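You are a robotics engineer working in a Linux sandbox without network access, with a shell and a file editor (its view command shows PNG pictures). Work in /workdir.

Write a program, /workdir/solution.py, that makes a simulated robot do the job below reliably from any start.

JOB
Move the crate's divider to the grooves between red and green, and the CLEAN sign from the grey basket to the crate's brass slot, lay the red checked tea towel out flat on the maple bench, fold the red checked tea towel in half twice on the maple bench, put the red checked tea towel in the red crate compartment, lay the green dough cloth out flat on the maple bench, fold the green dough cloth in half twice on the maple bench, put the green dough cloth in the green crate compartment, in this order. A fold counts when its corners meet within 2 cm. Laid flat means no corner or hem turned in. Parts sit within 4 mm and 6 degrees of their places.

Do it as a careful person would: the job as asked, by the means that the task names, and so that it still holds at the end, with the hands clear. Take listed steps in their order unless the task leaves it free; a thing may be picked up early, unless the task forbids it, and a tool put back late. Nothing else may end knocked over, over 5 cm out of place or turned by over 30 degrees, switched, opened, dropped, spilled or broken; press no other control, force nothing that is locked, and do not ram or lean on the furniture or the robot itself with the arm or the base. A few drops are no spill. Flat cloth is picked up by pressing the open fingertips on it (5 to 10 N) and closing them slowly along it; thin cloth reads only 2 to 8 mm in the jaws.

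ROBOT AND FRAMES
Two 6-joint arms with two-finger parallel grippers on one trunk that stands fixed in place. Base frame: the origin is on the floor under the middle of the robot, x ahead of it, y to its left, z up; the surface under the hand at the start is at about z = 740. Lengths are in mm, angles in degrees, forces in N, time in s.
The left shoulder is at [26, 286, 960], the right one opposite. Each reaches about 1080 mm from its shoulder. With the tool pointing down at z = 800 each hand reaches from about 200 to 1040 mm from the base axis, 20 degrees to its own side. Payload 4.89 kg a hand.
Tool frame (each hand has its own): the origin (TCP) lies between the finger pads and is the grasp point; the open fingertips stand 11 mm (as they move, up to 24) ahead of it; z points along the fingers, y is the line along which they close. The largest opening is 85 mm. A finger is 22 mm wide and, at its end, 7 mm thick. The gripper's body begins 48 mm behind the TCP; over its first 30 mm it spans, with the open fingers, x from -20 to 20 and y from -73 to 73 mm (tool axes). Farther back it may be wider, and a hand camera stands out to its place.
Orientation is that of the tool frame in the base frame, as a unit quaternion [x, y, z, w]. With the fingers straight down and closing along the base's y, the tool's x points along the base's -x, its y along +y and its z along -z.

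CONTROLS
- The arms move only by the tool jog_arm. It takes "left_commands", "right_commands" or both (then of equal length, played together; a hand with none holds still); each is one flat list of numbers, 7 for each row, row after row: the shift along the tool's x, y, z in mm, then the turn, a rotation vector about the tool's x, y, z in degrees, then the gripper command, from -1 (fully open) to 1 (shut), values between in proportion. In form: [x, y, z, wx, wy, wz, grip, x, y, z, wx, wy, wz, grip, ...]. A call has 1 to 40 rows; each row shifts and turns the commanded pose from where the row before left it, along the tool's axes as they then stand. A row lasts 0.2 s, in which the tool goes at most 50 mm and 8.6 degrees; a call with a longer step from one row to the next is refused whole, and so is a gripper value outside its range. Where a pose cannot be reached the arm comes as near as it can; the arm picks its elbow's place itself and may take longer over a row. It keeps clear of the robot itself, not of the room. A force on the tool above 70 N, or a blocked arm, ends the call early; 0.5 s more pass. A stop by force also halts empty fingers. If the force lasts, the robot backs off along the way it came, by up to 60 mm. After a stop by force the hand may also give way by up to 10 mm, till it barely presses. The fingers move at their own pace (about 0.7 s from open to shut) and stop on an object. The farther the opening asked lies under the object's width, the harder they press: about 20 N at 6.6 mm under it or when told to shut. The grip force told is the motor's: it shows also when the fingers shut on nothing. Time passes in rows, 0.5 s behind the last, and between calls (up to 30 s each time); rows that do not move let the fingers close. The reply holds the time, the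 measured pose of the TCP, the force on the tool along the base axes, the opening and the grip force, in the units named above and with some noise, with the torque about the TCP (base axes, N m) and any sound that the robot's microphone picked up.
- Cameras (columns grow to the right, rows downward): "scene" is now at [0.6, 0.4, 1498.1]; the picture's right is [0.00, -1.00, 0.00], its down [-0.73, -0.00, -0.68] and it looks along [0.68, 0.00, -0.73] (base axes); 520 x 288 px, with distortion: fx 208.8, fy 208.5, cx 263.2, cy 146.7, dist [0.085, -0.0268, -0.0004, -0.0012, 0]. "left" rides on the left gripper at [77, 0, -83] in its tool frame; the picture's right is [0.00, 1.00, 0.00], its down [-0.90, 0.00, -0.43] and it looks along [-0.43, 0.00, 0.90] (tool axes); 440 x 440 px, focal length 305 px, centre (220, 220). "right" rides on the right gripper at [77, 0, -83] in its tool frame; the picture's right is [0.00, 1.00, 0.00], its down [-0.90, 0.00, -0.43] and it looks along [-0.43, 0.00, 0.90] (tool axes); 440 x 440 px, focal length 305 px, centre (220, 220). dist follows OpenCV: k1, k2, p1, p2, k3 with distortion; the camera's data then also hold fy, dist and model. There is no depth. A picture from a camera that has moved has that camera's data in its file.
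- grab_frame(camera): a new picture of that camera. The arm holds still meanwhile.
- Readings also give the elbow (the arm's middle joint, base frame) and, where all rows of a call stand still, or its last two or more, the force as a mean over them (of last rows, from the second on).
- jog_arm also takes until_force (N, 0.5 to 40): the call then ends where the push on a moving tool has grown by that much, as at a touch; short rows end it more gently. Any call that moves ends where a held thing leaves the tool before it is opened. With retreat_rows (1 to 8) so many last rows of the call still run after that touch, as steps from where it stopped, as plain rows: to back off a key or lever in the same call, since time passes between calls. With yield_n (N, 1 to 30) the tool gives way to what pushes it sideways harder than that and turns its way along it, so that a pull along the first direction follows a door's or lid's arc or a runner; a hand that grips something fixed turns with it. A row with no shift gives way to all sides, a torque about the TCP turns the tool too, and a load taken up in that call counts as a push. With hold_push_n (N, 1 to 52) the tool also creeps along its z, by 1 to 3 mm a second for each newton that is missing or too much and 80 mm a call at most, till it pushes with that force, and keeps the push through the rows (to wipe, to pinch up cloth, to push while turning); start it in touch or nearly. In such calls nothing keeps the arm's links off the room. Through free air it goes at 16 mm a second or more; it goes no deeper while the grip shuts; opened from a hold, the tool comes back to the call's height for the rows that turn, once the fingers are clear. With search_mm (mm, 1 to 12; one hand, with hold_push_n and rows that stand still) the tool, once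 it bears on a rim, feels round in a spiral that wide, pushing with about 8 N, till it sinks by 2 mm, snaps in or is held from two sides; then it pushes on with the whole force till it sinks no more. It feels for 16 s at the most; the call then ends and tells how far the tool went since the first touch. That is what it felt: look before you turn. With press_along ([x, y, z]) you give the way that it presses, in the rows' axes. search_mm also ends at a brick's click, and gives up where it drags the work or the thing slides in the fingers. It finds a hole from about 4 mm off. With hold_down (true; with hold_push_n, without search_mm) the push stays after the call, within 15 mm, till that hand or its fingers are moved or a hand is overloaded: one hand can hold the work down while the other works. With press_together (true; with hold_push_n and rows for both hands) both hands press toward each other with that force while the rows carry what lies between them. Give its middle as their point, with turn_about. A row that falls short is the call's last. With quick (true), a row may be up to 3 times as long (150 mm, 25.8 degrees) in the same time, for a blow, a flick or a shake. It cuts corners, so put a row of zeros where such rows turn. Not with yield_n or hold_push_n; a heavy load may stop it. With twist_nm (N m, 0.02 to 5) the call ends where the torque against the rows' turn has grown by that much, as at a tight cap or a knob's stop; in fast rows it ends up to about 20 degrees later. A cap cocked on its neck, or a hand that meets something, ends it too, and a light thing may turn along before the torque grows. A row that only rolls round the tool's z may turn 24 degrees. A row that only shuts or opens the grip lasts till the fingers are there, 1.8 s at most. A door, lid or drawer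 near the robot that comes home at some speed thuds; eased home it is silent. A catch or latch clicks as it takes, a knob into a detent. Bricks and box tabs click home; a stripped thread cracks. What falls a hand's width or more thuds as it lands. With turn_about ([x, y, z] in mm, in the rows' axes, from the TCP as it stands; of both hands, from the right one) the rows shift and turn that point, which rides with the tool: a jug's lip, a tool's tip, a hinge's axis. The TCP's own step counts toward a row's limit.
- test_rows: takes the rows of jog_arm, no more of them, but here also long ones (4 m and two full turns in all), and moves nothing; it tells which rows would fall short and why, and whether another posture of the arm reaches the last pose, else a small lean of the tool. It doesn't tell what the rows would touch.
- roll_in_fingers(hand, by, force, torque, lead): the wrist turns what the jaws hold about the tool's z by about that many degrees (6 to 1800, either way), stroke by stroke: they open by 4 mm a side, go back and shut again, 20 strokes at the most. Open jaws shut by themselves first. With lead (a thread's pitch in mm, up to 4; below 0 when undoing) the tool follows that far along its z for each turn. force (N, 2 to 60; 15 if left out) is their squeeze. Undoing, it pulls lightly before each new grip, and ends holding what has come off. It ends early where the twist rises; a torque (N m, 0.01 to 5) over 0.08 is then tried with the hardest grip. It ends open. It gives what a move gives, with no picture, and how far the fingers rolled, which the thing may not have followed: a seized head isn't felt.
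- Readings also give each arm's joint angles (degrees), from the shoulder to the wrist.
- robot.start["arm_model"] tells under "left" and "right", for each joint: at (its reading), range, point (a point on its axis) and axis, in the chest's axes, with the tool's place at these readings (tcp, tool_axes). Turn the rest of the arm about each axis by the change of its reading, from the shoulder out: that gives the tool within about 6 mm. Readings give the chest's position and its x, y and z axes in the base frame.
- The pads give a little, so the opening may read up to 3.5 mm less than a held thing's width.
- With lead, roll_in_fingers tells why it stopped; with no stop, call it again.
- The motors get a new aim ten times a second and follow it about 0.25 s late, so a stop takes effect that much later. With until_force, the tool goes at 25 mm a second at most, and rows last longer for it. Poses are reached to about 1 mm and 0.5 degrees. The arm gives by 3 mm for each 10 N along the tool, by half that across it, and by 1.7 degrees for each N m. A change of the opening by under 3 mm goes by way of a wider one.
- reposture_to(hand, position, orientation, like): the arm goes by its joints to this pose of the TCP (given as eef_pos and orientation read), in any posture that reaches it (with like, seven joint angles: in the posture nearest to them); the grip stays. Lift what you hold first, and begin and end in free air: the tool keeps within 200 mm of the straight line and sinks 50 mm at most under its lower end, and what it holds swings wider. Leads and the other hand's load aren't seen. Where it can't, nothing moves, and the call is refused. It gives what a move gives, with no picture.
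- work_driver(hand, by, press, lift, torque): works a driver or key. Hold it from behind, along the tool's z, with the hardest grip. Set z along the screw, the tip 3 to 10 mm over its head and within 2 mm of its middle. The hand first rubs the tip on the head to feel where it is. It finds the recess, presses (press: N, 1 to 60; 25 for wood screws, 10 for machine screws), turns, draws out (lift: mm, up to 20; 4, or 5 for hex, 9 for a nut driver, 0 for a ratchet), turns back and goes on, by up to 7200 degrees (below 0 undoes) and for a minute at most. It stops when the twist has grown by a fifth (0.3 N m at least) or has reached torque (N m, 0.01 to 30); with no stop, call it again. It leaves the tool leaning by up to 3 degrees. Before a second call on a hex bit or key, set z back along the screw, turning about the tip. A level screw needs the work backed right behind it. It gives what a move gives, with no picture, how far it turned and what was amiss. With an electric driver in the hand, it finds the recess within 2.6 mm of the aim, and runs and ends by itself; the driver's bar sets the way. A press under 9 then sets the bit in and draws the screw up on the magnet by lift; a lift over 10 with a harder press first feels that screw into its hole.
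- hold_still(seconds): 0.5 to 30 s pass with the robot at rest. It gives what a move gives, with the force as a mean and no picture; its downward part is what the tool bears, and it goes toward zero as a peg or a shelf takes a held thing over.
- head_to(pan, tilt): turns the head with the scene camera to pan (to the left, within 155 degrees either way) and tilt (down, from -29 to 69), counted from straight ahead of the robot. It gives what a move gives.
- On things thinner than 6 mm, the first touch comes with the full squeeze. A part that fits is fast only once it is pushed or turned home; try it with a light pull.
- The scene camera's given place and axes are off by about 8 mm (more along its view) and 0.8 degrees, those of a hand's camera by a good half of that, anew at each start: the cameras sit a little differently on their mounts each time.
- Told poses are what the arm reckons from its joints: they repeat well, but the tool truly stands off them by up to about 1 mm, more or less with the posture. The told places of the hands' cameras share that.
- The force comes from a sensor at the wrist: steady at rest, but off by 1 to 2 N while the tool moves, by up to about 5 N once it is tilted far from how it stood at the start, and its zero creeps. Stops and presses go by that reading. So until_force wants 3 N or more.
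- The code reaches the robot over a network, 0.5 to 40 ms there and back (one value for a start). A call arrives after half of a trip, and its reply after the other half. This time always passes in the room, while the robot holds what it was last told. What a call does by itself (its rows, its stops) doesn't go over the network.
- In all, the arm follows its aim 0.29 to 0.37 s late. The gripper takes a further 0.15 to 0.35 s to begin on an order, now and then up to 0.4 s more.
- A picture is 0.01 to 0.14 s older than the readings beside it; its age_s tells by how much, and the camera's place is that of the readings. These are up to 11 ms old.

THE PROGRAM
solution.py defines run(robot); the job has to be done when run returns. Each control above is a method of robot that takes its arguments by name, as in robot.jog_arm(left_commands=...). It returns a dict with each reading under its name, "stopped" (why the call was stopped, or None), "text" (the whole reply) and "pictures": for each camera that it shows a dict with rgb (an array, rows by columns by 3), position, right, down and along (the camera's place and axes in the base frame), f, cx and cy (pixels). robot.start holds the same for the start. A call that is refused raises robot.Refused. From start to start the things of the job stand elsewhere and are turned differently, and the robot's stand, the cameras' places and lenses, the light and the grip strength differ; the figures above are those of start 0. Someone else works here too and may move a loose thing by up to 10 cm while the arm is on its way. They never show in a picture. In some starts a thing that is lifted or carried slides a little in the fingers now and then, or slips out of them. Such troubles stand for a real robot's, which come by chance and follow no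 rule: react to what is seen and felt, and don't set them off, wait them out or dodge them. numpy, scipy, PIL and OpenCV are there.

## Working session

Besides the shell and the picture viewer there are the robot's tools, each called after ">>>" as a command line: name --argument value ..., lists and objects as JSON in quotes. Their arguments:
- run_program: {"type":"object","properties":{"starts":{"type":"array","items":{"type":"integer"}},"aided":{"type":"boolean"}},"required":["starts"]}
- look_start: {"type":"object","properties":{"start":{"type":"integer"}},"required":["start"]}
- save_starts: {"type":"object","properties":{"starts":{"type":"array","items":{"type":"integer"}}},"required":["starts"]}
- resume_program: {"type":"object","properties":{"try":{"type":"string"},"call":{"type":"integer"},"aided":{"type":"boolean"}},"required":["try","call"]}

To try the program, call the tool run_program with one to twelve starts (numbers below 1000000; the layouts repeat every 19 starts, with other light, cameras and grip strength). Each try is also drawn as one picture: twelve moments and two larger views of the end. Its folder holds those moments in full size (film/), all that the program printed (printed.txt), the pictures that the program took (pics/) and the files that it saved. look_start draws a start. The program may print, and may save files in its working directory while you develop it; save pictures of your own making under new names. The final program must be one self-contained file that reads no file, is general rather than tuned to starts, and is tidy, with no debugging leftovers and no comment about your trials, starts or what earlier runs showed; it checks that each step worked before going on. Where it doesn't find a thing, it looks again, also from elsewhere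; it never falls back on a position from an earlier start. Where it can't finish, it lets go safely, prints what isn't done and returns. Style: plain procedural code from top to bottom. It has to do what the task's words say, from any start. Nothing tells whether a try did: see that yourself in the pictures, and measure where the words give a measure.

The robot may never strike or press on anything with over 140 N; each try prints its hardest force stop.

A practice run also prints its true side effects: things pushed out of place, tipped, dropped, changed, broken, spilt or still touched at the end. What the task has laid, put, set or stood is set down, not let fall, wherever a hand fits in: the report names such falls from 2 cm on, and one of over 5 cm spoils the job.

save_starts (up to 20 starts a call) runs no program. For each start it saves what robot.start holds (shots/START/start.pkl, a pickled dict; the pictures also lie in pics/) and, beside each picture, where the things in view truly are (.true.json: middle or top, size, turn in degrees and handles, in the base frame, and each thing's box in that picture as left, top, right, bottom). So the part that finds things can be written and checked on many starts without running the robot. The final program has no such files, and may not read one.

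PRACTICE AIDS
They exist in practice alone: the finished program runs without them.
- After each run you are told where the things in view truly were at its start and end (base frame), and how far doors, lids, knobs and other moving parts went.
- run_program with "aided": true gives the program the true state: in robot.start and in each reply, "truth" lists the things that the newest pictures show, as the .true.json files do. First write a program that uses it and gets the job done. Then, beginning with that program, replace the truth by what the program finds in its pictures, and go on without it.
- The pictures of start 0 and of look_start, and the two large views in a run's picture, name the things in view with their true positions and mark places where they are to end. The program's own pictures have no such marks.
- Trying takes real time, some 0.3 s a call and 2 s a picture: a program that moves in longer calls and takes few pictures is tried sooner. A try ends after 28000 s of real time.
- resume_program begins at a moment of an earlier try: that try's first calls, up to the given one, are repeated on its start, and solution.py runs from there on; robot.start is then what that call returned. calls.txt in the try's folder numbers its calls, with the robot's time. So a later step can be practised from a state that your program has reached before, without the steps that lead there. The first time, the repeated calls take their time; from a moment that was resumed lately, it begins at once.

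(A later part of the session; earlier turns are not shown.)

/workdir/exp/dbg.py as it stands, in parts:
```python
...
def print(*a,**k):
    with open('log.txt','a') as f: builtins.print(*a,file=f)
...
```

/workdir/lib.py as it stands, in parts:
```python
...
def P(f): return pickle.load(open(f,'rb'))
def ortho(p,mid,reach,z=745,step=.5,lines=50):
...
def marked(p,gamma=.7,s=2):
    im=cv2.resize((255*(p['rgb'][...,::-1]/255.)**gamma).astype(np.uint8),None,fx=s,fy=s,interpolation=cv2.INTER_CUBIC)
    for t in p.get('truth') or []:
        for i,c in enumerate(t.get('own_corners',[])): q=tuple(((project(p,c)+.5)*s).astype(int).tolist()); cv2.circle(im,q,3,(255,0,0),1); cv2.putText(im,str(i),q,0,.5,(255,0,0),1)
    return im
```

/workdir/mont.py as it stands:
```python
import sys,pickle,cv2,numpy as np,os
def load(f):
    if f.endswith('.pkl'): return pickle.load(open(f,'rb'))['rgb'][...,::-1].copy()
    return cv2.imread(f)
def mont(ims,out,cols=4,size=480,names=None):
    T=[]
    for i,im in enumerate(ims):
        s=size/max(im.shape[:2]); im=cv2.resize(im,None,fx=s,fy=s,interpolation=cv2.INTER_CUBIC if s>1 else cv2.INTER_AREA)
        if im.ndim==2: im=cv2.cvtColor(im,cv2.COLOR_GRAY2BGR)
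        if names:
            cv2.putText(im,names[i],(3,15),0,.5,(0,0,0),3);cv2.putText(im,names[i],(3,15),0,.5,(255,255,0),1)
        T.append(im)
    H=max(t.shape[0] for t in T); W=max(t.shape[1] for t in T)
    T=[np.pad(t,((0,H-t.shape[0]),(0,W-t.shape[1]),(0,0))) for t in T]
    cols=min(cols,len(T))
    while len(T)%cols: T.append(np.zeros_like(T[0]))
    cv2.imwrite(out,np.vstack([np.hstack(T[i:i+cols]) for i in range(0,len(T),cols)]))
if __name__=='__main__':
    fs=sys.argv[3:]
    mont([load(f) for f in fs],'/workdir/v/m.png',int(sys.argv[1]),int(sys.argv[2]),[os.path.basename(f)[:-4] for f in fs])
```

>>> run_program --starts '[0,19,38,57,76,95,114,133,152,171,190,209]' --aided true

```text
start 0: the program ran to its end; ended at 147 s after 64 calls; force stops 0; side effects: none; picture: runs/024_start0/film.png
truly, at the start (base frame, mm): linen crate middle [734.0, -473.0, 765.0], turned 109.0 degrees; crate divider middle [576.0, -529.0, 779.0], turned 109.0 degrees; clean sign middle [436.0, 289.0, 781.0], turned -86.0 degrees; red checked tea towel middle [717.0, 308.0, 759.0], its own corners [[808.0, 422.0, 746.0], [613.0, 412.0, 768.0], [653.0, 195.0, 747.0], [811.0, 207.0, 749.0]], 32% lying open; maple bench top [810.0, -10.0, 740.0], turned 90.0 degrees; red crate compartment top [641.0, -506.0, 746.0], turned 109.0 degrees; green dough cloth middle [545.0, 298.0, 758.0], its own corners [[617.0, 385.0, 767.0], [445.0, 386.0, 753.0], [459.0, 193.0, 745.0], [645.0, 208.0, 745.0]], 45% lying open; green crate compartment top [827.0, -440.0, 746.0], turned 109.0 degrees; grey wash basket middle [629.0, 302.0, 767.0], turned -86.0 degrees
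truly, at the end (base frame, mm): linen crate middle [734.0, -473.0, 765.0], turned 109.0 degrees; clean sign middle [436.0, 289.0, 781.0], turned -86.0 degrees; red checked tea towel middle [603.0, -84.0, 750.0], its own corners [[680.0, -163.0, 741.0], [667.0, -167.0, 741.0], [652.0, -89.0, 741.0], [667.0, -166.0, 743.0]], 22% lying open; maple bench top [810.0, -10.0, 740.0], turned 90.0 degrees; green dough cloth middle [547.0, 297.0, 758.0], its own corners [[640.0, 389.0, 745.0], [445.0, 386.0, 753.0], [460.0, 193.0, 745.0], [656.0, 210.0, 745.0]], 49% lying open; grey wash basket middle [629.0, 302.0, 767.0], turned -86.0 degrees

start 19: the program ran to its end; ended at 137 s after 60 calls; force stops 0; side effects: none; picture: runs/024_start19/film.png
truly, at the start (base frame, mm): linen crate middle [734.0, -473.0, 765.0], turned 109.0 degrees; crate divider middle [576.0, -529.0, 779.0], turned 109.0 degrees; clean sign middle [436.0, 289.0, 781.0], turned -86.0 degrees; red checked tea towel middle [717.0, 308.0, 759.0], its own corners [[808.0, 422.0, 746.0], [613.0, 412.0, 768.0], [653.0, 195.0, 747.0], [811.0, 207.0, 749.0]], 32% lying open; maple bench top [810.0, -10.0, 740.0], turned 90.0 degrees; red crate compartment top [641.0, -506.0, 746.0], turned 109.0 degrees; green dough cloth middle [545.0, 298.0, 758.0], its own corners [[617.0, 385.0, 767.0], [445.0, 386.0, 753.0], [459.0, 193.0, 745.0], [645.0, 208.0, 745.0]], 45% lying open; green crate compartment top [827.0, -440.0, 746.0], turned 109.0 degrees; grey wash basket middle [629.0, 302.0, 767.0], turned -86.0 degrees
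truly, at the end (base frame, mm): linen crate middle [734.0, -473.0, 765.0], turned 109.0 degrees; clean sign middle [436.0, 289.0, 781.0], turned -86.0 degrees; red checked tea towel middle [615.0, -77.0, 750.0], its own corners [[694.0, -141.0, 745.0], [685.0, -150.0, 741.0], [675.0, -87.0, 741.0], [679.0, -155.0, 741.0]], 21% lying open; maple bench top [810.0, -10.0, 740.0], turned 90.0 degrees; green dough cloth middle [548.0, 296.0, 757.0], its own corners [[641.0, 389.0, 745.0], [445.0, 386.0, 753.0], [459.0, 192.0, 745.0], [660.0, 210.0, 745.0]], 50% lying open; grey wash basket middle [629.0, 302.0, 767.0], turned -86.0 degrees

start 38: the program ran to its end; ended at 145 s after 60 calls; force stops 0; side effects: none; picture: runs/024_start38/film.png
truly, at the start (base frame, mm): linen crate middle [734.0, -473.0, 765.0], turned 109.0 degrees; crate divider middle [576.0, -529.0, 779.0], turned 109.0 degrees; clean sign middle [436.0, 289.0, 781.0], turned -86.0 degrees; red checked tea towel middle [717.0, 308.0, 759.0], its own corners [[808.0, 422.0, 746.0], [613.0, 412.0, 768.0], [653.0, 195.0, 747.0], [811.0, 207.0, 749.0]], 32% lying open; maple bench top [810.0, -10.0, 740.0], turned 90.0 degrees; red crate compartment top [641.0, -506.0, 746.0], turned 109.0 degrees; green dough cloth middle [545.0, 298.0, 758.0], its own corners [[617.0, 385.0, 767.0], [445.0, 386.0, 753.0], [459.0, 193.0, 745.0], [645.0, 208.0, 745.0]], 45% lying open; grey wash basket middle [629.0, 302.0, 767.0], turned -86.0 degrees
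truly, at the end (base frame, mm): linen crate middle [734.0, -473.0, 765.0], turned 109.0 degrees; crate divider middle [576.0, -529.0, 779.0], turned 109.0 degrees; clean sign middle [436.0, 289.0, 781.0], turned -86.0 degrees; red checked tea towel middle [649.0, -29.0, 755.0], its own corners [[764.0, -87.0, 741.0], [726.0, -49.0, 741.0], [701.0, 1.0, 741.0], [691.0, -49.0, 741.0]], 19% lying open; maple bench top [810.0, -10.0, 740.0], turned 90.0 degrees; green dough cloth middle [547.0, 297.0, 758.0], its own corners [[638.0, 390.0, 745.0], [445.0, 386.0, 753.0], [459.0, 193.0, 745.0], [656.0, 210.0, 745.0]], 49% lying open; grey wash basket middle [629.0, 302.0, 767.0], turned -86.0 degrees

start 57: the program ran to its end; ended at 140 s after 60 calls; force stops 0; side effects: none; picture: runs/024_start57/film.png
truly, at the start (base frame, mm): linen crate middle [734.0, -473.0, 765.0], turned 109.0 degrees; crate divider middle [576.0, -529.0, 779.0], turned 109.0 degrees; clean sign middle [436.0, 289.0, 781.0], turned -86.0 degrees; red checked tea towel middle [717.0, 308.0, 759.0], its own corners [[808.0, 422.0, 746.0], [613.0, 412.0, 768.0], [653.0, 195.0, 747.0], [811.0, 207.0, 749.0]], 32% lying open; maple bench top [810.0, -10.0, 740.0], turned 90.0 degrees; red crate compartment top [641.0, -506.0, 746.0], turned 109.0 degrees; green dough cloth middle [545.0, 298.0, 758.0], its own corners [[617.0, 385.0, 767.0], [445.0, 386.0, 753.0], [459.0, 193.0, 745.0], [645.0, 208.0, 745.0]], 45% lying open; green crate compartment top [827.0, -440.0, 746.0], turned 109.0 degrees; grey wash basket middle [629.0, 302.0, 767.0], turned -86.0 degrees
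truly, at the end (base frame, mm): linen crate middle [734.0, -473.0, 765.0], turned 109.0 degrees; clean sign middle [436.0, 289.0, 781.0], turned -86.0 degrees; red checked tea towel middle [620.0, -69.0, 750.0], its own corners [[689.0, -140.0, 741.0], [689.0, -132.0, 741.0], [680.0, -85.0, 741.0], [675.0, -149.0, 743.0]], 22% lying open; maple bench top [810.0, -10.0, 740.0], turned 90.0 degrees; green dough cloth middle [548.0, 297.0, 758.0], its own corners [[643.0, 389.0, 745.0], [445.0, 386.0, 753.0], [460.0, 193.0, 745.0], [656.0, 209.0, 745.0]], 49% lying open; grey wash basket middle [629.0, 302.0, 767.0], turned -86.0 degrees

start 76: the program ran to its end; ended at 138 s after 63 calls; force stops 0; side effects: none; picture: runs/024_start76/film.png
truly, at the start (base frame, mm): linen crate middle [734.0, -473.0, 765.0], turned 109.0 degrees; crate divider middle [576.0, -529.0, 779.0], turned 109.0 degrees; clean sign middle [436.0, 289.0, 781.0], turned -86.0 degrees; red checked tea towel middle [717.0, 308.0, 759.0], its own corners [[808.0, 422.0, 746.0], [613.0, 412.0, 768.0], [653.0, 195.0, 747.0], [811.0, 207.0, 749.0]], 32% lying open; maple bench top [810.0, -10.0, 740.0], turned 90.0 degrees; red crate compartment top [641.0, -506.0, 746.0], turned 109.0 degrees; green dough cloth middle [545.0, 298.0, 758.0], its own corners [[617.0, 385.0, 767.0], [445.0, 386.0, 753.0], [459.0, 193.0, 745.0], [645.0, 208.0, 745.0]], 45% lying open; green crate compartment top [827.0, -440.0, 746.0], turned 109.0 degrees; grey wash basket middle [629.0, 302.0, 767.0], turned -86.0 degrees
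truly, at the end (base frame, mm): linen crate middle [734.0, -473.0, 765.0], turned 109.0 degrees; clean sign middle [436.0, 289.0, 781.0], turned -86.0 degrees; red checked tea towel middle [620.0, -88.0, 754.0], its own corners [[691.0, -136.0, 741.0], [691.0, -134.0, 746.0], [685.0, -138.0, 741.0], [677.0, -137.0, 743.0]], 17% lying open; maple bench top [810.0, -10.0, 740.0], turned 90.0 degrees; green dough cloth middle [547.0, 297.0, 758.0], its own corners [[638.0, 390.0, 745.0], [445.0, 386.0, 753.0], [460.0, 193.0, 745.0], [656.0, 210.0, 745.0]], 49% lying open; grey wash basket middle [629.0, 302.0, 767.0], turned -86.0 degrees

start 95: the program ran to its end; ended at 133 s after 58 calls; force stops 0; side effects: none; picture: runs/024_start95/film.png
truly, at the start (base frame, mm): linen crate middle [734.0, -473.0, 765.0], turned 109.0 degrees; crate divider middle [576.0, -529.0, 779.0], turned 109.0 degrees; clean sign middle [436.0, 290.0, 781.0], turned -86.0 degrees; red checked tea towel middle [717.0, 308.0, 759.0], its own corners [[808.0, 423.0, 746.0], [613.0, 412.0, 768.0], [653.0, 195.0, 747.0], [811.0, 207.0, 749.0]], 32% lying open; maple bench top [810.0, -10.0, 740.0], turned 90.0 degrees; red crate compartment top [641.0, -506.0, 746.0], turned 109.0 degrees; green dough cloth middle [545.0, 298.0, 758.0], its own corners [[617.0, 385.0, 767.0], [445.0, 386.0, 753.0], [459.0, 193.0, 745.0], [645.0, 208.0, 745.0]], 45% lying open; green crate compartment top [828.0, -440.0, 746.0], turned 109.0 degrees; grey wash basket middle [629.0, 302.0, 767.0], turned -86.0 degrees
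truly, at the end (base frame, mm): linen crate middle [734.0, -473.0, 765.0], turned 109.0 degrees; crate divider middle [576.0, -529.0, 779.0], turned 109.0 degrees; clean sign middle [436.0, 290.0, 781.0], turned -86.0 degrees; red checked tea towel middle [647.0, -47.0, 752.0], its own corners [[773.0, -78.0, 741.0], [747.0, -87.0, 741.0], [691.0, -23.0, 741.0], [701.0, -90.0, 742.0]], 22% lying open; maple bench top [810.0, -10.0, 740.0], turned 90.0 degrees; green dough cloth middle [547.0, 298.0, 758.0], its own corners [[634.0, 391.0, 745.0], [445.0, 386.0, 753.0], [459.0, 193.0, 745.0], [657.0, 211.0, 745.0]], 49% lying open; grey wash basket middle [629.0, 302.0, 767.0], turned -86.0 degrees

start 114: the program ran to its end; ended at 132 s after 60 calls; force stops 0; side effects: none; picture: runs/024_start114/film.png
truly, at the start (base frame, mm): linen crate middle [734.0, -473.0, 765.0], turned 109.0 degrees; crate divider middle [576.0, -529.0, 779.0], turned 109.0 degrees; clean sign middle [436.0, 290.0, 781.0], turned -86.0 degrees; red checked tea towel middle [717.0, 308.0, 759.0], its own corners [[808.0, 423.0, 746.0], [613.0, 412.0, 768.0], [653.0, 195.0, 747.0], [811.0, 207.0, 749.0]], 32% lying open; maple bench top [810.0, -10.0, 740.0], turned 90.0 degrees; red crate compartment top [641.0, -506.0, 746.0], turned 109.0 degrees; green dough cloth middle [545.0, 298.0, 758.0], its own corners [[617.0, 385.0, 767.0], [445.0, 386.0, 753.0], [459.0, 193.0, 745.0], [645.0, 208.0, 745.0]], 45% lying open; green crate compartment top [828.0, -440.0, 746.0], turned 109.0 degrees; grey wash basket middle [629.0, 302.0, 767.0], turned -86.0 degrees
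truly, at the end (base frame, mm): linen crate middle [734.0, -473.0, 765.0], turned 109.0 degrees; clean sign middle [436.0, 290.0, 781.0], turned -86.0 degrees; red checked tea towel middle [608.0, -85.0, 753.0], its own corners [[686.0, -151.0, 741.0], [656.0, -91.0, 741.0], [656.0, -72.0, 741.0], [669.0, -164.0, 741.0]], 20% lying open; maple bench top [810.0, -10.0, 740.0], turned 90.0 degrees; green dough cloth middle [548.0, 298.0, 758.0], its own corners [[641.0, 391.0, 745.0], [445.0, 386.0, 753.0], [459.0, 193.0, 745.0], [656.0, 210.0, 745.0]], 49% lying open; grey wash basket middle [629.0, 302.0, 767.0], turned -86.0 degrees

start 133: the program ran to its end; ended at 139 s after 61 calls; force stops 0; side effects: none; picture: runs/024_start133/film.png
truly, at the start (base frame, mm): linen crate middle [734.0, -473.0, 765.0], turned 109.0 degrees; crate divider middle [576.0, -529.0, 779.0], turned 109.0 degrees; clean sign middle [436.0, 289.0, 781.0], turned -86.0 degrees; red checked tea towel middle [717.0, 308.0, 759.0], its own corners [[808.0, 422.0, 746.0], [613.0, 412.0, 768.0], [653.0, 195.0, 747.0], [811.0, 207.0, 749.0]], 32% lying open; maple bench top [810.0, -10.0, 740.0], turned 90.0 degrees; red crate compartment top [641.0, -506.0, 746.0], turned 109.0 degrees; green dough cloth middle [545.0, 298.0, 758.0], its own corners [[617.0, 385.0, 767.0], [445.0, 386.0, 753.0], [459.0, 193.0, 745.0], [645.0, 208.0, 745.0]], 45% lying open; green crate compartment top [827.0, -440.0, 746.0], turned 109.0 degrees; grey wash basket middle [629.0, 302.0, 767.0], turned -86.0 degrees
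truly, at the end (base frame, mm): linen crate middle [734.0, -473.0, 765.0], turned 109.0 degrees; clean sign middle [436.0, 289.0, 781.0], turned -86.0 degrees; red checked tea towel middle [615.0, -62.0, 751.0], its own corners [[686.0, -143.0, 743.0], [672.0, -145.0, 741.0], [669.0, -77.0, 741.0], [672.0, -152.0, 741.0]], 23% lying open; maple bench top [810.0, -10.0, 740.0], turned 90.0 degrees; green dough cloth middle [547.0, 297.0, 758.0], its own corners [[639.0, 390.0, 745.0], [445.0, 386.0, 753.0], [460.0, 193.0, 745.0], [656.0, 211.0, 745.0]], 49% lying open; grey wash basket middle [629.0, 302.0, 767.0], turned -86.0 degrees

start 152: the program ran to its end; ended at 130 s after 59 calls; force stops 0; side effects: none; picture: runs/024_start152/film.png
truly, at the start (base frame, mm): linen crate middle [734.0, -473.0, 765.0], turned 109.0 degrees; crate divider middle [576.0, -529.0, 779.0], turned 109.0 degrees; clean sign middle [436.0, 289.0, 781.0], turned -86.0 degrees; red checked tea towel middle [717.0, 308.0, 759.0], its own corners [[808.0, 422.0, 746.0], [613.0, 412.0, 768.0], [653.0, 195.0, 747.0], [811.0, 207.0, 749.0]], 32% lying open; maple bench top [810.0, -10.0, 740.0], turned 90.0 degrees; red crate compartment top [641.0, -506.0, 746.0], turned 109.0 degrees; green dough cloth middle [545.0, 298.0, 758.0], its own corners [[617.0, 385.0, 767.0], [445.0, 386.0, 753.0], [459.0, 193.0, 745.0], [645.0, 208.0, 745.0]], 45% lying open; green crate compartment top [827.0, -440.0, 746.0], turned 109.0 degrees; grey wash basket middle [629.0, 302.0, 767.0], turned -86.0 degrees
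truly, at the end (base frame, mm): linen crate middle [734.0, -473.0, 765.0], turned 109.0 degrees; crate divider middle [576.0, -529.0, 779.0], turned 109.0 degrees; clean sign middle [436.0, 289.0, 781.0], turned -86.0 degrees; red checked tea towel middle [626.0, -45.0, 756.0], its own corners [[631.0, -121.0, 742.0], [620.0, -125.0, 741.0], [584.0, -127.0, 741.0], [693.0, -143.0, 743.0]], 19% lying open; maple bench top [810.0, -10.0, 740.0], turned 90.0 degrees; green dough cloth middle [547.0, 297.0, 758.0], its own corners [[636.0, 391.0, 745.0], [445.0, 386.0, 753.0], [459.0, 193.0, 745.0], [656.0, 207.0, 745.0]], 49% lying open; grey wash basket middle [629.0, 302.0, 767.0], turned -86.0 degrees

start 171: the program ran to its end; ended at 130 s after 59 calls; force stops 0; side effects: none; picture: runs/024_start171/film.png
truly, at the start (base frame, mm): linen crate middle [734.0, -473.0, 765.0], turned 109.0 degrees; crate divider middle [576.0, -529.0, 779.0], turned 109.0 degrees; clean sign middle [436.0, 290.0, 781.0], turned -86.0 degrees; red checked tea towel middle [717.0, 308.0, 759.0], its own corners [[808.0, 423.0, 746.0], [613.0, 412.0, 768.0], [653.0, 195.0, 747.0], [811.0, 207.0, 749.0]], 32% lying open; maple bench top [810.0, -10.0, 740.0], turned 90.0 degrees; red crate compartment top [641.0, -506.0, 746.0], turned 109.0 degrees; green dough cloth middle [545.0, 298.0, 758.0], its own corners [[617.0, 385.0, 767.0], [445.0, 386.0, 753.0], [459.0, 193.0, 745.0], [645.0, 208.0, 745.0]], 45% lying open; green crate compartment top [828.0, -440.0, 746.0], turned 109.0 degrees; grey wash basket middle [629.0, 302.0, 767.0], turned -86.0 degrees
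truly, at the end (base frame, mm): linen crate middle [734.0, -473.0, 765.0], turned 109.0 degrees; clean sign middle [436.0, 290.0, 781.0], turned -86.0 degrees; red checked tea towel middle [605.0, -72.0, 750.0], its own corners [[677.0, -145.0, 753.0], [674.0, -134.0, 741.0], [660.0, -120.0, 741.0], [657.0, -152.0, 742.0]], 22% lying open; maple bench top [810.0, -10.0, 740.0], turned 90.0 degrees; green dough cloth middle [547.0, 298.0, 758.0], its own corners [[635.0, 395.0, 745.0], [445.0, 386.0, 753.0], [459.0, 193.0, 745.0], [656.0, 210.0, 745.0]], 49% lying open; grey wash basket middle [629.0, 302.0, 767.0], turned -86.0 degrees

start 190: the program ran to its end; ended at 135 s after 60 calls; force stops 0; side effects: none; picture: runs/024_start190/film.png
truly, at the start (base frame, mm): linen crate middle [734.0, -473.0, 765.0], turned 109.0 degrees; crate divider middle [576.0, -529.0, 779.0], turned 109.0 degrees; clean sign middle [436.0, 290.0, 781.0], turned -86.0 degrees; red checked tea towel middle [717.0, 308.0, 759.0], its own corners [[808.0, 423.0, 746.0], [613.0, 412.0, 768.0], [653.0, 195.0, 747.0], [811.0, 207.0, 749.0]], 32% lying open; maple bench top [810.0, -10.0, 740.0], turned 90.0 degrees; red crate compartment top [641.0, -506.0, 746.0], turned 109.0 degrees; green dough cloth middle [545.0, 298.0, 758.0], its own corners [[617.0, 385.0, 767.0], [445.0, 386.0, 753.0], [459.0, 193.0, 745.0], [645.0, 208.0, 745.0]], 45% lying open; green crate compartment top [828.0, -440.0, 746.0], turned 109.0 degrees; grey wash basket middle [629.0, 302.0, 767.0], turned -86.0 degrees
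truly, at the end (base frame, mm): linen crate middle [734.0, -473.0, 765.0], turned 109.0 degrees; clean sign middle [436.0, 290.0, 781.0], turned -86.0 degrees; red checked tea towel middle [612.0, -83.0, 753.0], its own corners [[671.0, -166.0, 741.0], [649.0, -160.0, 741.0], [656.0, -75.0, 741.0], [656.0, -165.0, 744.0]], 20% lying open; maple bench top [810.0, -10.0, 740.0], turned 90.0 degrees; green dough cloth middle [548.0, 297.0, 757.0], its own corners [[642.0, 390.0, 745.0], [445.0, 386.0, 753.0], [459.0, 192.0, 745.0], [660.0, 209.0, 745.0]], 50% lying open; grey wash basket middle [629.0, 302.0, 767.0], turned -86.0 degrees

start 209: the program ran to its end; ended at 133 s after 58 calls; force stops 0; side effects: none; picture: runs/024_start209/film.png
truly, at the start (base frame, mm): linen crate middle [734.0, -473.0, 765.0], turned 109.0 degrees; crate divider middle [576.0, -529.0, 779.0], turned 109.0 degrees; clean sign middle [436.0, 289.0, 781.0], turned -86.0 degrees; red checked tea towel middle [717.0, 308.0, 759.0], its own corners [[808.0, 422.0, 746.0], [613.0, 412.0, 768.0], [653.0, 195.0, 747.0], [811.0, 207.0, 749.0]], 32% lying open; maple bench top [810.0, -10.0, 740.0], turned 90.0 degrees; red crate compartment top [641.0, -506.0, 746.0], turned 109.0 degrees; green dough cloth middle [545.0, 298.0, 758.0], its own corners [[617.0, 385.0, 767.0], [445.0, 386.0, 753.0], [459.0, 193.0, 745.0], [645.0, 208.0, 745.0]], 45% lying open; green crate compartment top [827.0, -440.0, 746.0], turned 109.0 degrees; grey wash basket middle [629.0, 302.0, 767.0], turned -86.0 degrees
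truly, at the end (base frame, mm): linen crate middle [734.0, -473.0, 765.0], turned 109.0 degrees; crate divider middle [576.0, -529.0, 779.0], turned 109.0 degrees; clean sign middle [436.0, 290.0, 781.0], turned -86.0 degrees; red checked tea towel middle [648.0, -28.0, 751.0], its own corners [[768.0, -89.0, 741.0], [735.0, -78.0, 741.0], [688.0, 5.0, 741.0], [691.0, -50.0, 746.0]], 22% lying open; maple bench top [810.0, -10.0, 740.0], turned 90.0 degrees; green dough cloth middle [548.0, 298.0, 757.0], its own corners [[649.0, 383.0, 745.0], [444.0, 387.0, 753.0], [459.0, 193.0, 745.0], [658.0, 209.0, 745.0]], 50% lying open; grey wash basket middle [628.0, 304.0, 767.0], turned -86.0 degrees
```

```bash
cd /workdir; for s in 0 19 38 57 76 95 114 133 152 171 190 209; do d=runs/024_start$s; grep -h '^V\|##\|force on\|blocked' $d/log.txt | cut -c1-100| tr '\n' ' '; grep 'fold1' $d/log.txt | sed 's/.*sides//'; done; python3 mont.py 6 320 $(for s in 0 19 38 57 76 95 114 133 152 171 190 209; do ls runs/024_start$s/p*.pkl | tail -7 | sed -n '1p;7p'; done)
```

```text
V 0 w2 62 t0 0 ins 18 tw 85 off 10 ## tall [(9.2, 16.6, 766.2), (4.8, 20.0, 767.2)] ## 9.6 4.8 ## FOLD2 37 ## 13.6 16.9 27 ## 11.2 60 ## MOVED 79  [298, 11, 296, 9] diag 304 290
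V 1 w2 62 t0 0 ins 18 tw 70 off 10 ## tall [(4.5, 17.2, 766.2), (13.2, 26.0, 766.8)] ## 4.5 13.2 ## FOLD2 22 ## 12.5 24.3 25 ## 10.8 45 ## MOVED 68  [299, 14, 294, 9] diag 301 292
V 2 w2 0 t0 0 ins 18 tw 85 off 20 ## tall [(9.6, 19.6, 766.7), (11.2, 21.8, 765.5)] ## 4.0 10.8 ## FOLD2 140 ## 5.6 15.8 119 ## 5.2 44 ## MOVED 108  [298, 8, 295, 8] diag 302 291
V 3 w2 62 t0 40 ins 18 tw 70 off 20 ## tall [(7.6, 11.4, 766.2), (4.1, 36.9, 766.6)] ## 3.5 4.1 ## FOLD2 25 ## 7.6 10.8 25 ## 6.8 23 ## MOVED 64  [297, 9, 293, 11] diag 301 289
V 4 w2 62 t0 40 ins 18 tw 85 off 10 ## tall [(9.6, 22.0, 766.1), (11.1, 22.1, 766.4)] ## 8.1 4.4 ## FOLD2 21 ## 11.8 19.3 17 ## 7.0 35 ## MOVED 15  [297, 11, 295, 10] diag 302 291
V 5 w2 0 t0 40 ins 18 tw 70 off 10 ## tall [(3.5, 41.9, 766.1), (9.2, 41.6, 766.0)] ## 3.5 8.9 ## FOLD2 113 ## 5.9 9.4 98 ## 4.9 70 ## MOVED 99  [299, 8, 295, 11] diag 302 293
V 6 w2 62 t0 0 ins 24 tw 85 off 20 ## tall [(8.0, 22.2, 765.5), (9.1, 33.7, 767.0)] ## 4.9 9.1 ## FOLD2 29 ## 10.1 35.7 25 ## 8.8 53 ## MOVED 93  [298, 8, 293, 10] diag 300 291
V 7 w2 62 t0 0 ins 24 tw 70 off 20 ## tall [(8.1, 23.0, 766.8), (7.6, 20.8, 766.9)] ## 4.9 8.1 ## FOLD2 24 ## 10.5 36.3 21 ## 5.9 49 ## MOVED 75  [298, 13, 295, 8] diag 301 292
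V 8 w2 0 t0 0 ins 24 tw 85 off 10 ## tall [(9.7, 22.7, 765.8), (7.9, 10.6, 766.6)] ## 4.0 4.7 ## FOLD2 22 ## 11.5 19.9 29 ## 10.4 175 ## MOVED 110  [298, 8, 295, 8] diag 302 291
V 9 w2 62 t0 40 ins 24 tw 70 off 10 ## tall [(8.4, 25.2, 765.6), (4.4, 43.8, 767.0)] ## 4.8 4.4 ## FOLD2 35 ## 6.1 24.0 39 ## 6.1 50 ## MOVED 33  [300, 11, 289, 10] diag 298 291
V 10 w2 62 t0 40 ins 24 tw 85 off 20 ## tall [(10.4, 28.5, 766.3), (4.4, 31.8, 766.3)] ## 10.4 4.4 ## FOLD2 34 ## 10.4 28.9 27 ## 9.2 59 ## MOVED 92  [298, 15, 295, 11] diag 303 290
V 11 w2 0 t0 40 ins 24 tw 70 off 20 ## tall [(8.9, 28.6, 766.3), (11.1, 18.7, 766.3)] ## 3.5 11.1 ## FOLD2 114 ## 8.4 23.4 116 ## 6.5 71 ## MOVED 123  [297, 11, 295, 8] diag 302 290
```

View /workdir/v/m.png

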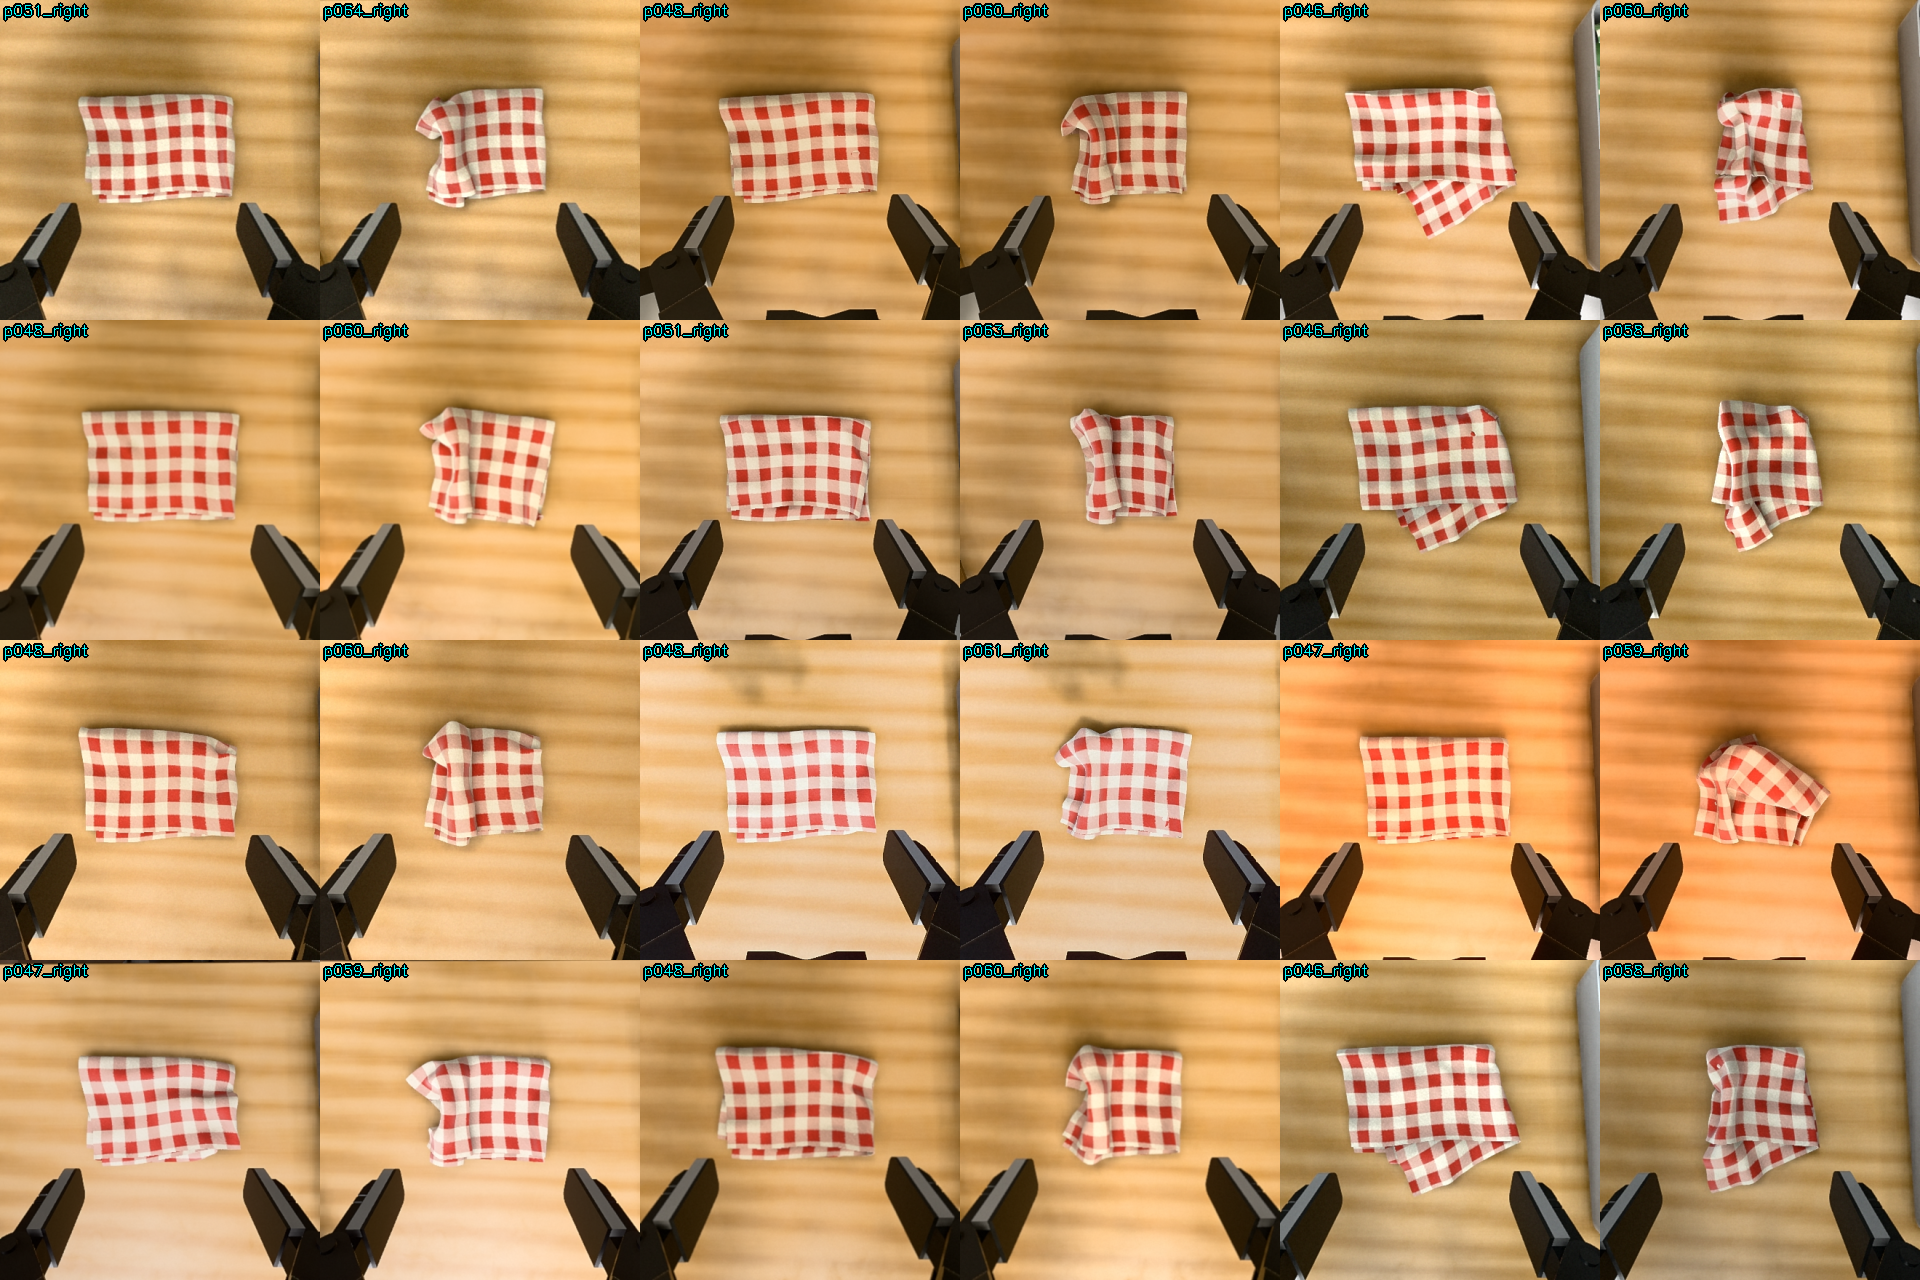

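```bash
cd /workdir
cat > off.py <<'E'
import sys,re,glob,json,numpy as np
run=sys.argv[1]; tags=sys.argv[2:]
for d in sorted(glob.glob('runs/%s_*'%run),key=lambda x:int(x.split('start')[1])):
    L=open(d+'/log.txt').read().split('\n'); out=[l for l in L if l.startswith('V')][:1]
    for t in tags:
        l=[l for l in L if l.startswith('== '+t+' t=')]
        if not l: continue
        c=np.array(json.loads(re.search(r'\[\[.*?\]\]',l[-1]).group()))
        out.append(t[:5]+' '+' '.join('%d,%d,%d'%(*(q[:2]-c[:,:2].mean(0)).round(),q[2]-c[:,2].min()) for q in c)+' S%d'%max(np.linalg.norm(a-b) for a in c for b in c))
    print(' | '.join(out))
E
python3 off.py 024 fold1 pinched hang fold2 | grep 'w2 62' | sed 's/tw .. off ..//; s/w2 62//'; grep -h '== pinched' runs/024*/log.txt | sed 's/.*sides//'
```

```text
V 0  t0 0 ins 18  | fold1 152,5,0 -146,1,0 -152,-8,3 144,3,3 S304 | pinch 98,5,0 -94,4,2 -90,-8,5 84,0,4 S192 | hang 10,8,0 -5,2,13 -19,-10,22 13,1,14 S40 | fold2 14,8,0 2,5,0 -17,-13,0 1,-1,5 S37
V 1  t0 0 ins 18  | fold1 152,5,0 -147,2,2 -149,-8,11 145,1,3 S301 | pinch 96,4,0 -91,2,2 -93,-7,13 89,0,3 S189 | hang 9,8,0 -7,1,6 -18,-5,7 15,-4,14 S33 | fold2 8,8,1 0,4,1 -6,-8,0 -2,-5,3 S21
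V 3  t0 40 ins 18  | fold1 152,7,0 -146,0,2 -150,-6,7 144,-1,2 S301 | pinch 100,3,0 -94,5,2 -94,-5,7 88,-3,2 S194 | hang 8,-4,8 -9,10,0 -19,0,3 19,-5,28 S45 | fold2 5,-2,0 7,12,0 -5,-2,0 -8,-8,4 S25
V 4  t0 40 ins 18  | fold1 151,8,0 -146,1,2 -150,-9,5 145,1,3 S301 | pinch 103,6,0 -96,3,2 -97,-8,6 90,-2,4 S200 | hang 14,0,6 -10,9,0 -17,-7,4 13,-1,23 S36 | fold2 6,-2,1 6,10,0 -4,-8,0 -7,0,7 S21
V 6  t0 0 ins 24  | fold1 151,6,0 -147,1,2 -149,-6,4 144,-1,2 S300 | pinch 95,6,0 -90,2,2 -90,-6,4 85,-2,3 S185 | hang 8,8,0 -5,1,14 -16,-7,18 12,-2,16 S33 | fold2 14,8,0 -2,4,1 -10,-8,0 -2,-6,3 S28
V 7  t0 0 ins 24  | fold1 151,6,0 -147,2,1 -150,-10,5 145,2,3 S301 | pinch 95,6,0 -89,3,1 -90,-9,6 84,1,3 S185 | hang 6,4,0 -9,4,13 -17,-6,16 21,-2,18 S38 | fold2 13,5,1 -2,8,1 -8,-6,0 -2,-6,5 S23
V 9  t0 40 ins 24  | fold1 152,3,0 -148,1,2 -146,-5,11 143,1,3 S300 | pinch 95,4,0 -91,2,3 -87,-6,9 84,0,4 S186 | hang 11,12,0 -6,-4,6 -18,-10,11 13,2,13 S37 | fold2 11,12,0 3,0,0 -14,-12,0 1,0,9 S34
V 10  t0 40 ins 24  | fold1 152,6,0 -146,4,0 -151,-8,9 144,-2,2 S303 | pinch 96,5,0 -90,5,2 -90,-8,10 84,-2,4 S186 | hang 14,3,0 0,3,12 -26,-10,18 12,3,16 S44 | fold2 15,6,0 -2,5,0 -13,-14,0 1,2,6 S34
 [192, 13, 174, 15] diag 189 178
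 [185, 7, 175, 13] diag 185 175
 [184, 13, 174, 12] diag 186 173
 [230, 7, 220, 13] diag 231 219
 [186, 10, 171, 12] diag 182 175
 [187, 14, 182, 9] diag 190 180
 [186, 15, 174, 14] diag 187 174
 [227, 9, 220, 10] diag 229 218
 [231, 9, 222, 11] diag 232 221
 [194, 11, 182, 14] diag 194 182
 [199, 12, 187, 16] diag 201 186
 [231, 7, 220, 14] diag 231 220
```

```bash
cd /workdir && python3 -c "
exec(open('lib.py').read())
ims=[]
for s in (0,19,57,76,114,133,171,190):
    fs=sorted(glob.glob('runs/024_start%d/p*.pkl'%s)); 
    def cs(p): return np.array([t for t in p['truth'] if 'towel' in t['name']][0]['own_corners'])
    p=P(fs[-9]); c=cs(p); q=cs(P(fs[-7])); R=p['poses']['right'][1]; ax=R[:2,1]*np.sign(R[0,1])
    print(s,fs[-9][-14:],(c[:,:2]-p['poses']['right'][0][:2])@ax,'asym',round(2*((c[:,:2].mean(0)-p['poses']['right'][0][:2])@ax),1),'final',(q[0,0]+q[3,0]-q[1,0]-q[2,0])/2,p['open'])
    ims.append(np.vstack([cv2.resize(marked(p,.7,1),(240,240)),cv2.resize(marked(P(fs[-8]),.7,1),(240,240)),cv2.resize(ortho(P(fs[-7]),q[:,:2].mean(0),40,744,.25,0)[0],(240,240))]))
cv2.imwrite('v/m.png',np.hstack(ims))
"
```

```text
0 p045_right.pkl [103.4 -88.6 -84.9  89.2] asym 9.5 final 15.0 {'left': 9.2, 'right': 4.8}
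19 p042_right.pkl [ 97.1 -89.9 -92.   90. ] asym 2.6 final 7.0 {'left': 4.5, 'right': 13.2}
57 p042_right.pkl [ 96.5 -97.4 -97.6  84.4] asym -7.1 final -2.5 {'left': 7.6, 'right': 4.1}
76 p045_right.pkl [103.  -96.  -97.3  89.8] asym -0.2 final -1.5 {'left': 9.6, 'right': 11.1}
114 p042_right.pkl [ 96.3 -88.7 -88.8  86.2] asym 2.5 final 12.0 {'left': 8.0, 'right': 9.1}
133 p042_right.pkl [ 96.3 -87.7 -89.   85.2] asym 2.4 final 10.5 {'left': 8.1, 'right': 7.6}
171 p041_right.pkl [ 97.8 -88.2 -84.3  86.8] asym 6.0 final 11.5 {'left': 8.4, 'right': 4.4}
190 p042_right.pkl [ 99.9 -86.  -86.3  87.8] asym 7.7 final 15.5 {'left': 10.4, 'right': 4.4}
```

View /workdir/v/m.png

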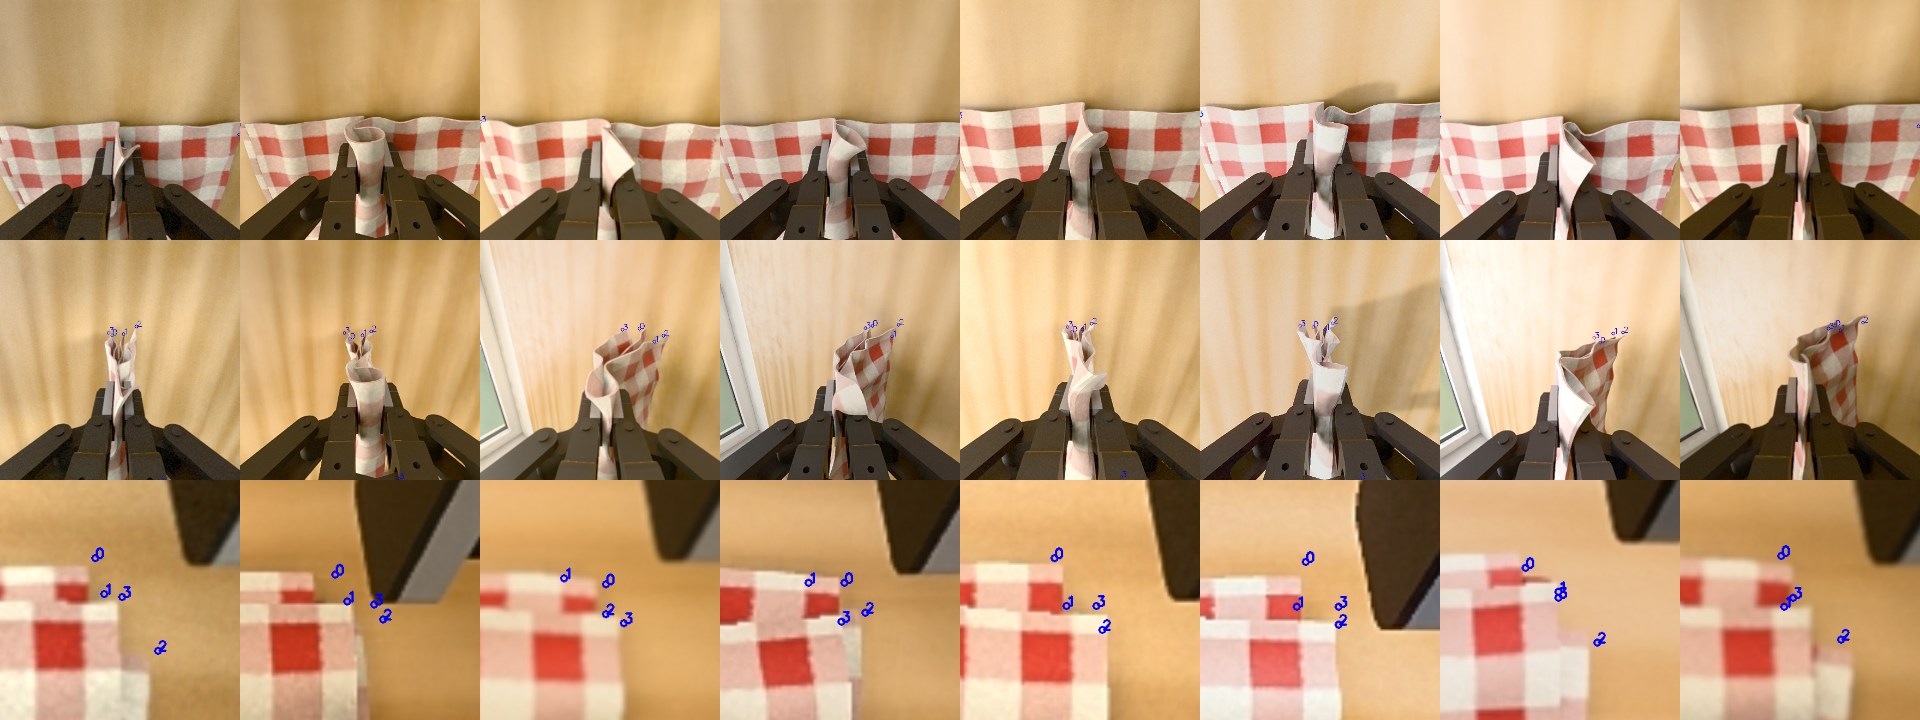

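```bash
cd /workdir && for r in 015 017 020; do grep -h '==' runs/$r*/log.txt | sed 's/real=[0-9]* //; s/sides.*//'; done; cat exp/e12.py; python3 mont.py 6 320 $(ls runs/015*/p*.pkl) $(ls runs/020*/p*.pkl | tail -6)
```

```text
== kite pinched t=120 open 0.25 top 768.0 [[678, -117, 742], [674, -111, 741], [662, -127, 741], [668, -131, 744]] 
== kite hang t=125 open 0.08 top 1000.0 [[693, -122, 781], [687, -110, 785], [663, -120, 775], [679, -133, 779]] 
== kite held t=128 open 0.25 top 782.0 [[670, -84, 741], [661, -80, 741], [645, -99, 741], [646, -116, 748]] 
== kite t=132 open 0.27 top 773.0 [[670, -85, 742], [661, -81, 741], [645, -99, 741], [646, -116, 748]] 
== first crease pinched t=120 open 0.24 top 786.0 [[691, -125, 741], [687, -119, 741], [674, -135, 741], [683, -134, 746]] 
== first crease hang t=124 open 0.08 top 984.0 [[671, -165, 776], [661, -142, 774], [623, -144, 741], [661, -159, 778]] 
== first crease held t=127 open 0.25 top 795.0 [[683, -111, 741], [656, -118, 741], [622, -140, 741], [676, -116, 743]] 
== first crease t=131 open 0.28 top 775.0 [[683, -111, 741], [656, -118, 741], [622, -140, 741], [676, -116, 743]] 
== corner pinched t=123 open 0.22 top 775.0 [[686, -137, 769], [677, -133, 754], [677, -133, 753], [682, -139, 771]] 
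== corner hang t=127 open 0.12 top 1015.0 [[520, -11, 1010], [511, -6, 996], [511, -7, 994], [516, -13, 1011]] 
== corner held t=131 open 0.15 top 789.0 [[702, -152, 779], [693, -147, 765], [693, -148, 763], [698, -154, 780]] 
== corner t=138 open 0.16 top 786.0 [[706, -163, 754], [699, -146, 749], [697, -148, 749], [705, -165, 755]] 
def run(robot):
    robot=dwake(robot); D['verbose']=False; snap('right')
    move({'left':[(at((430,200),900),tool(-50,40,-50),85)]})
    c=C()[:,:2].mean(0); out=way(-38)
    kite(c-out*22,out,80,230,'corner')
```

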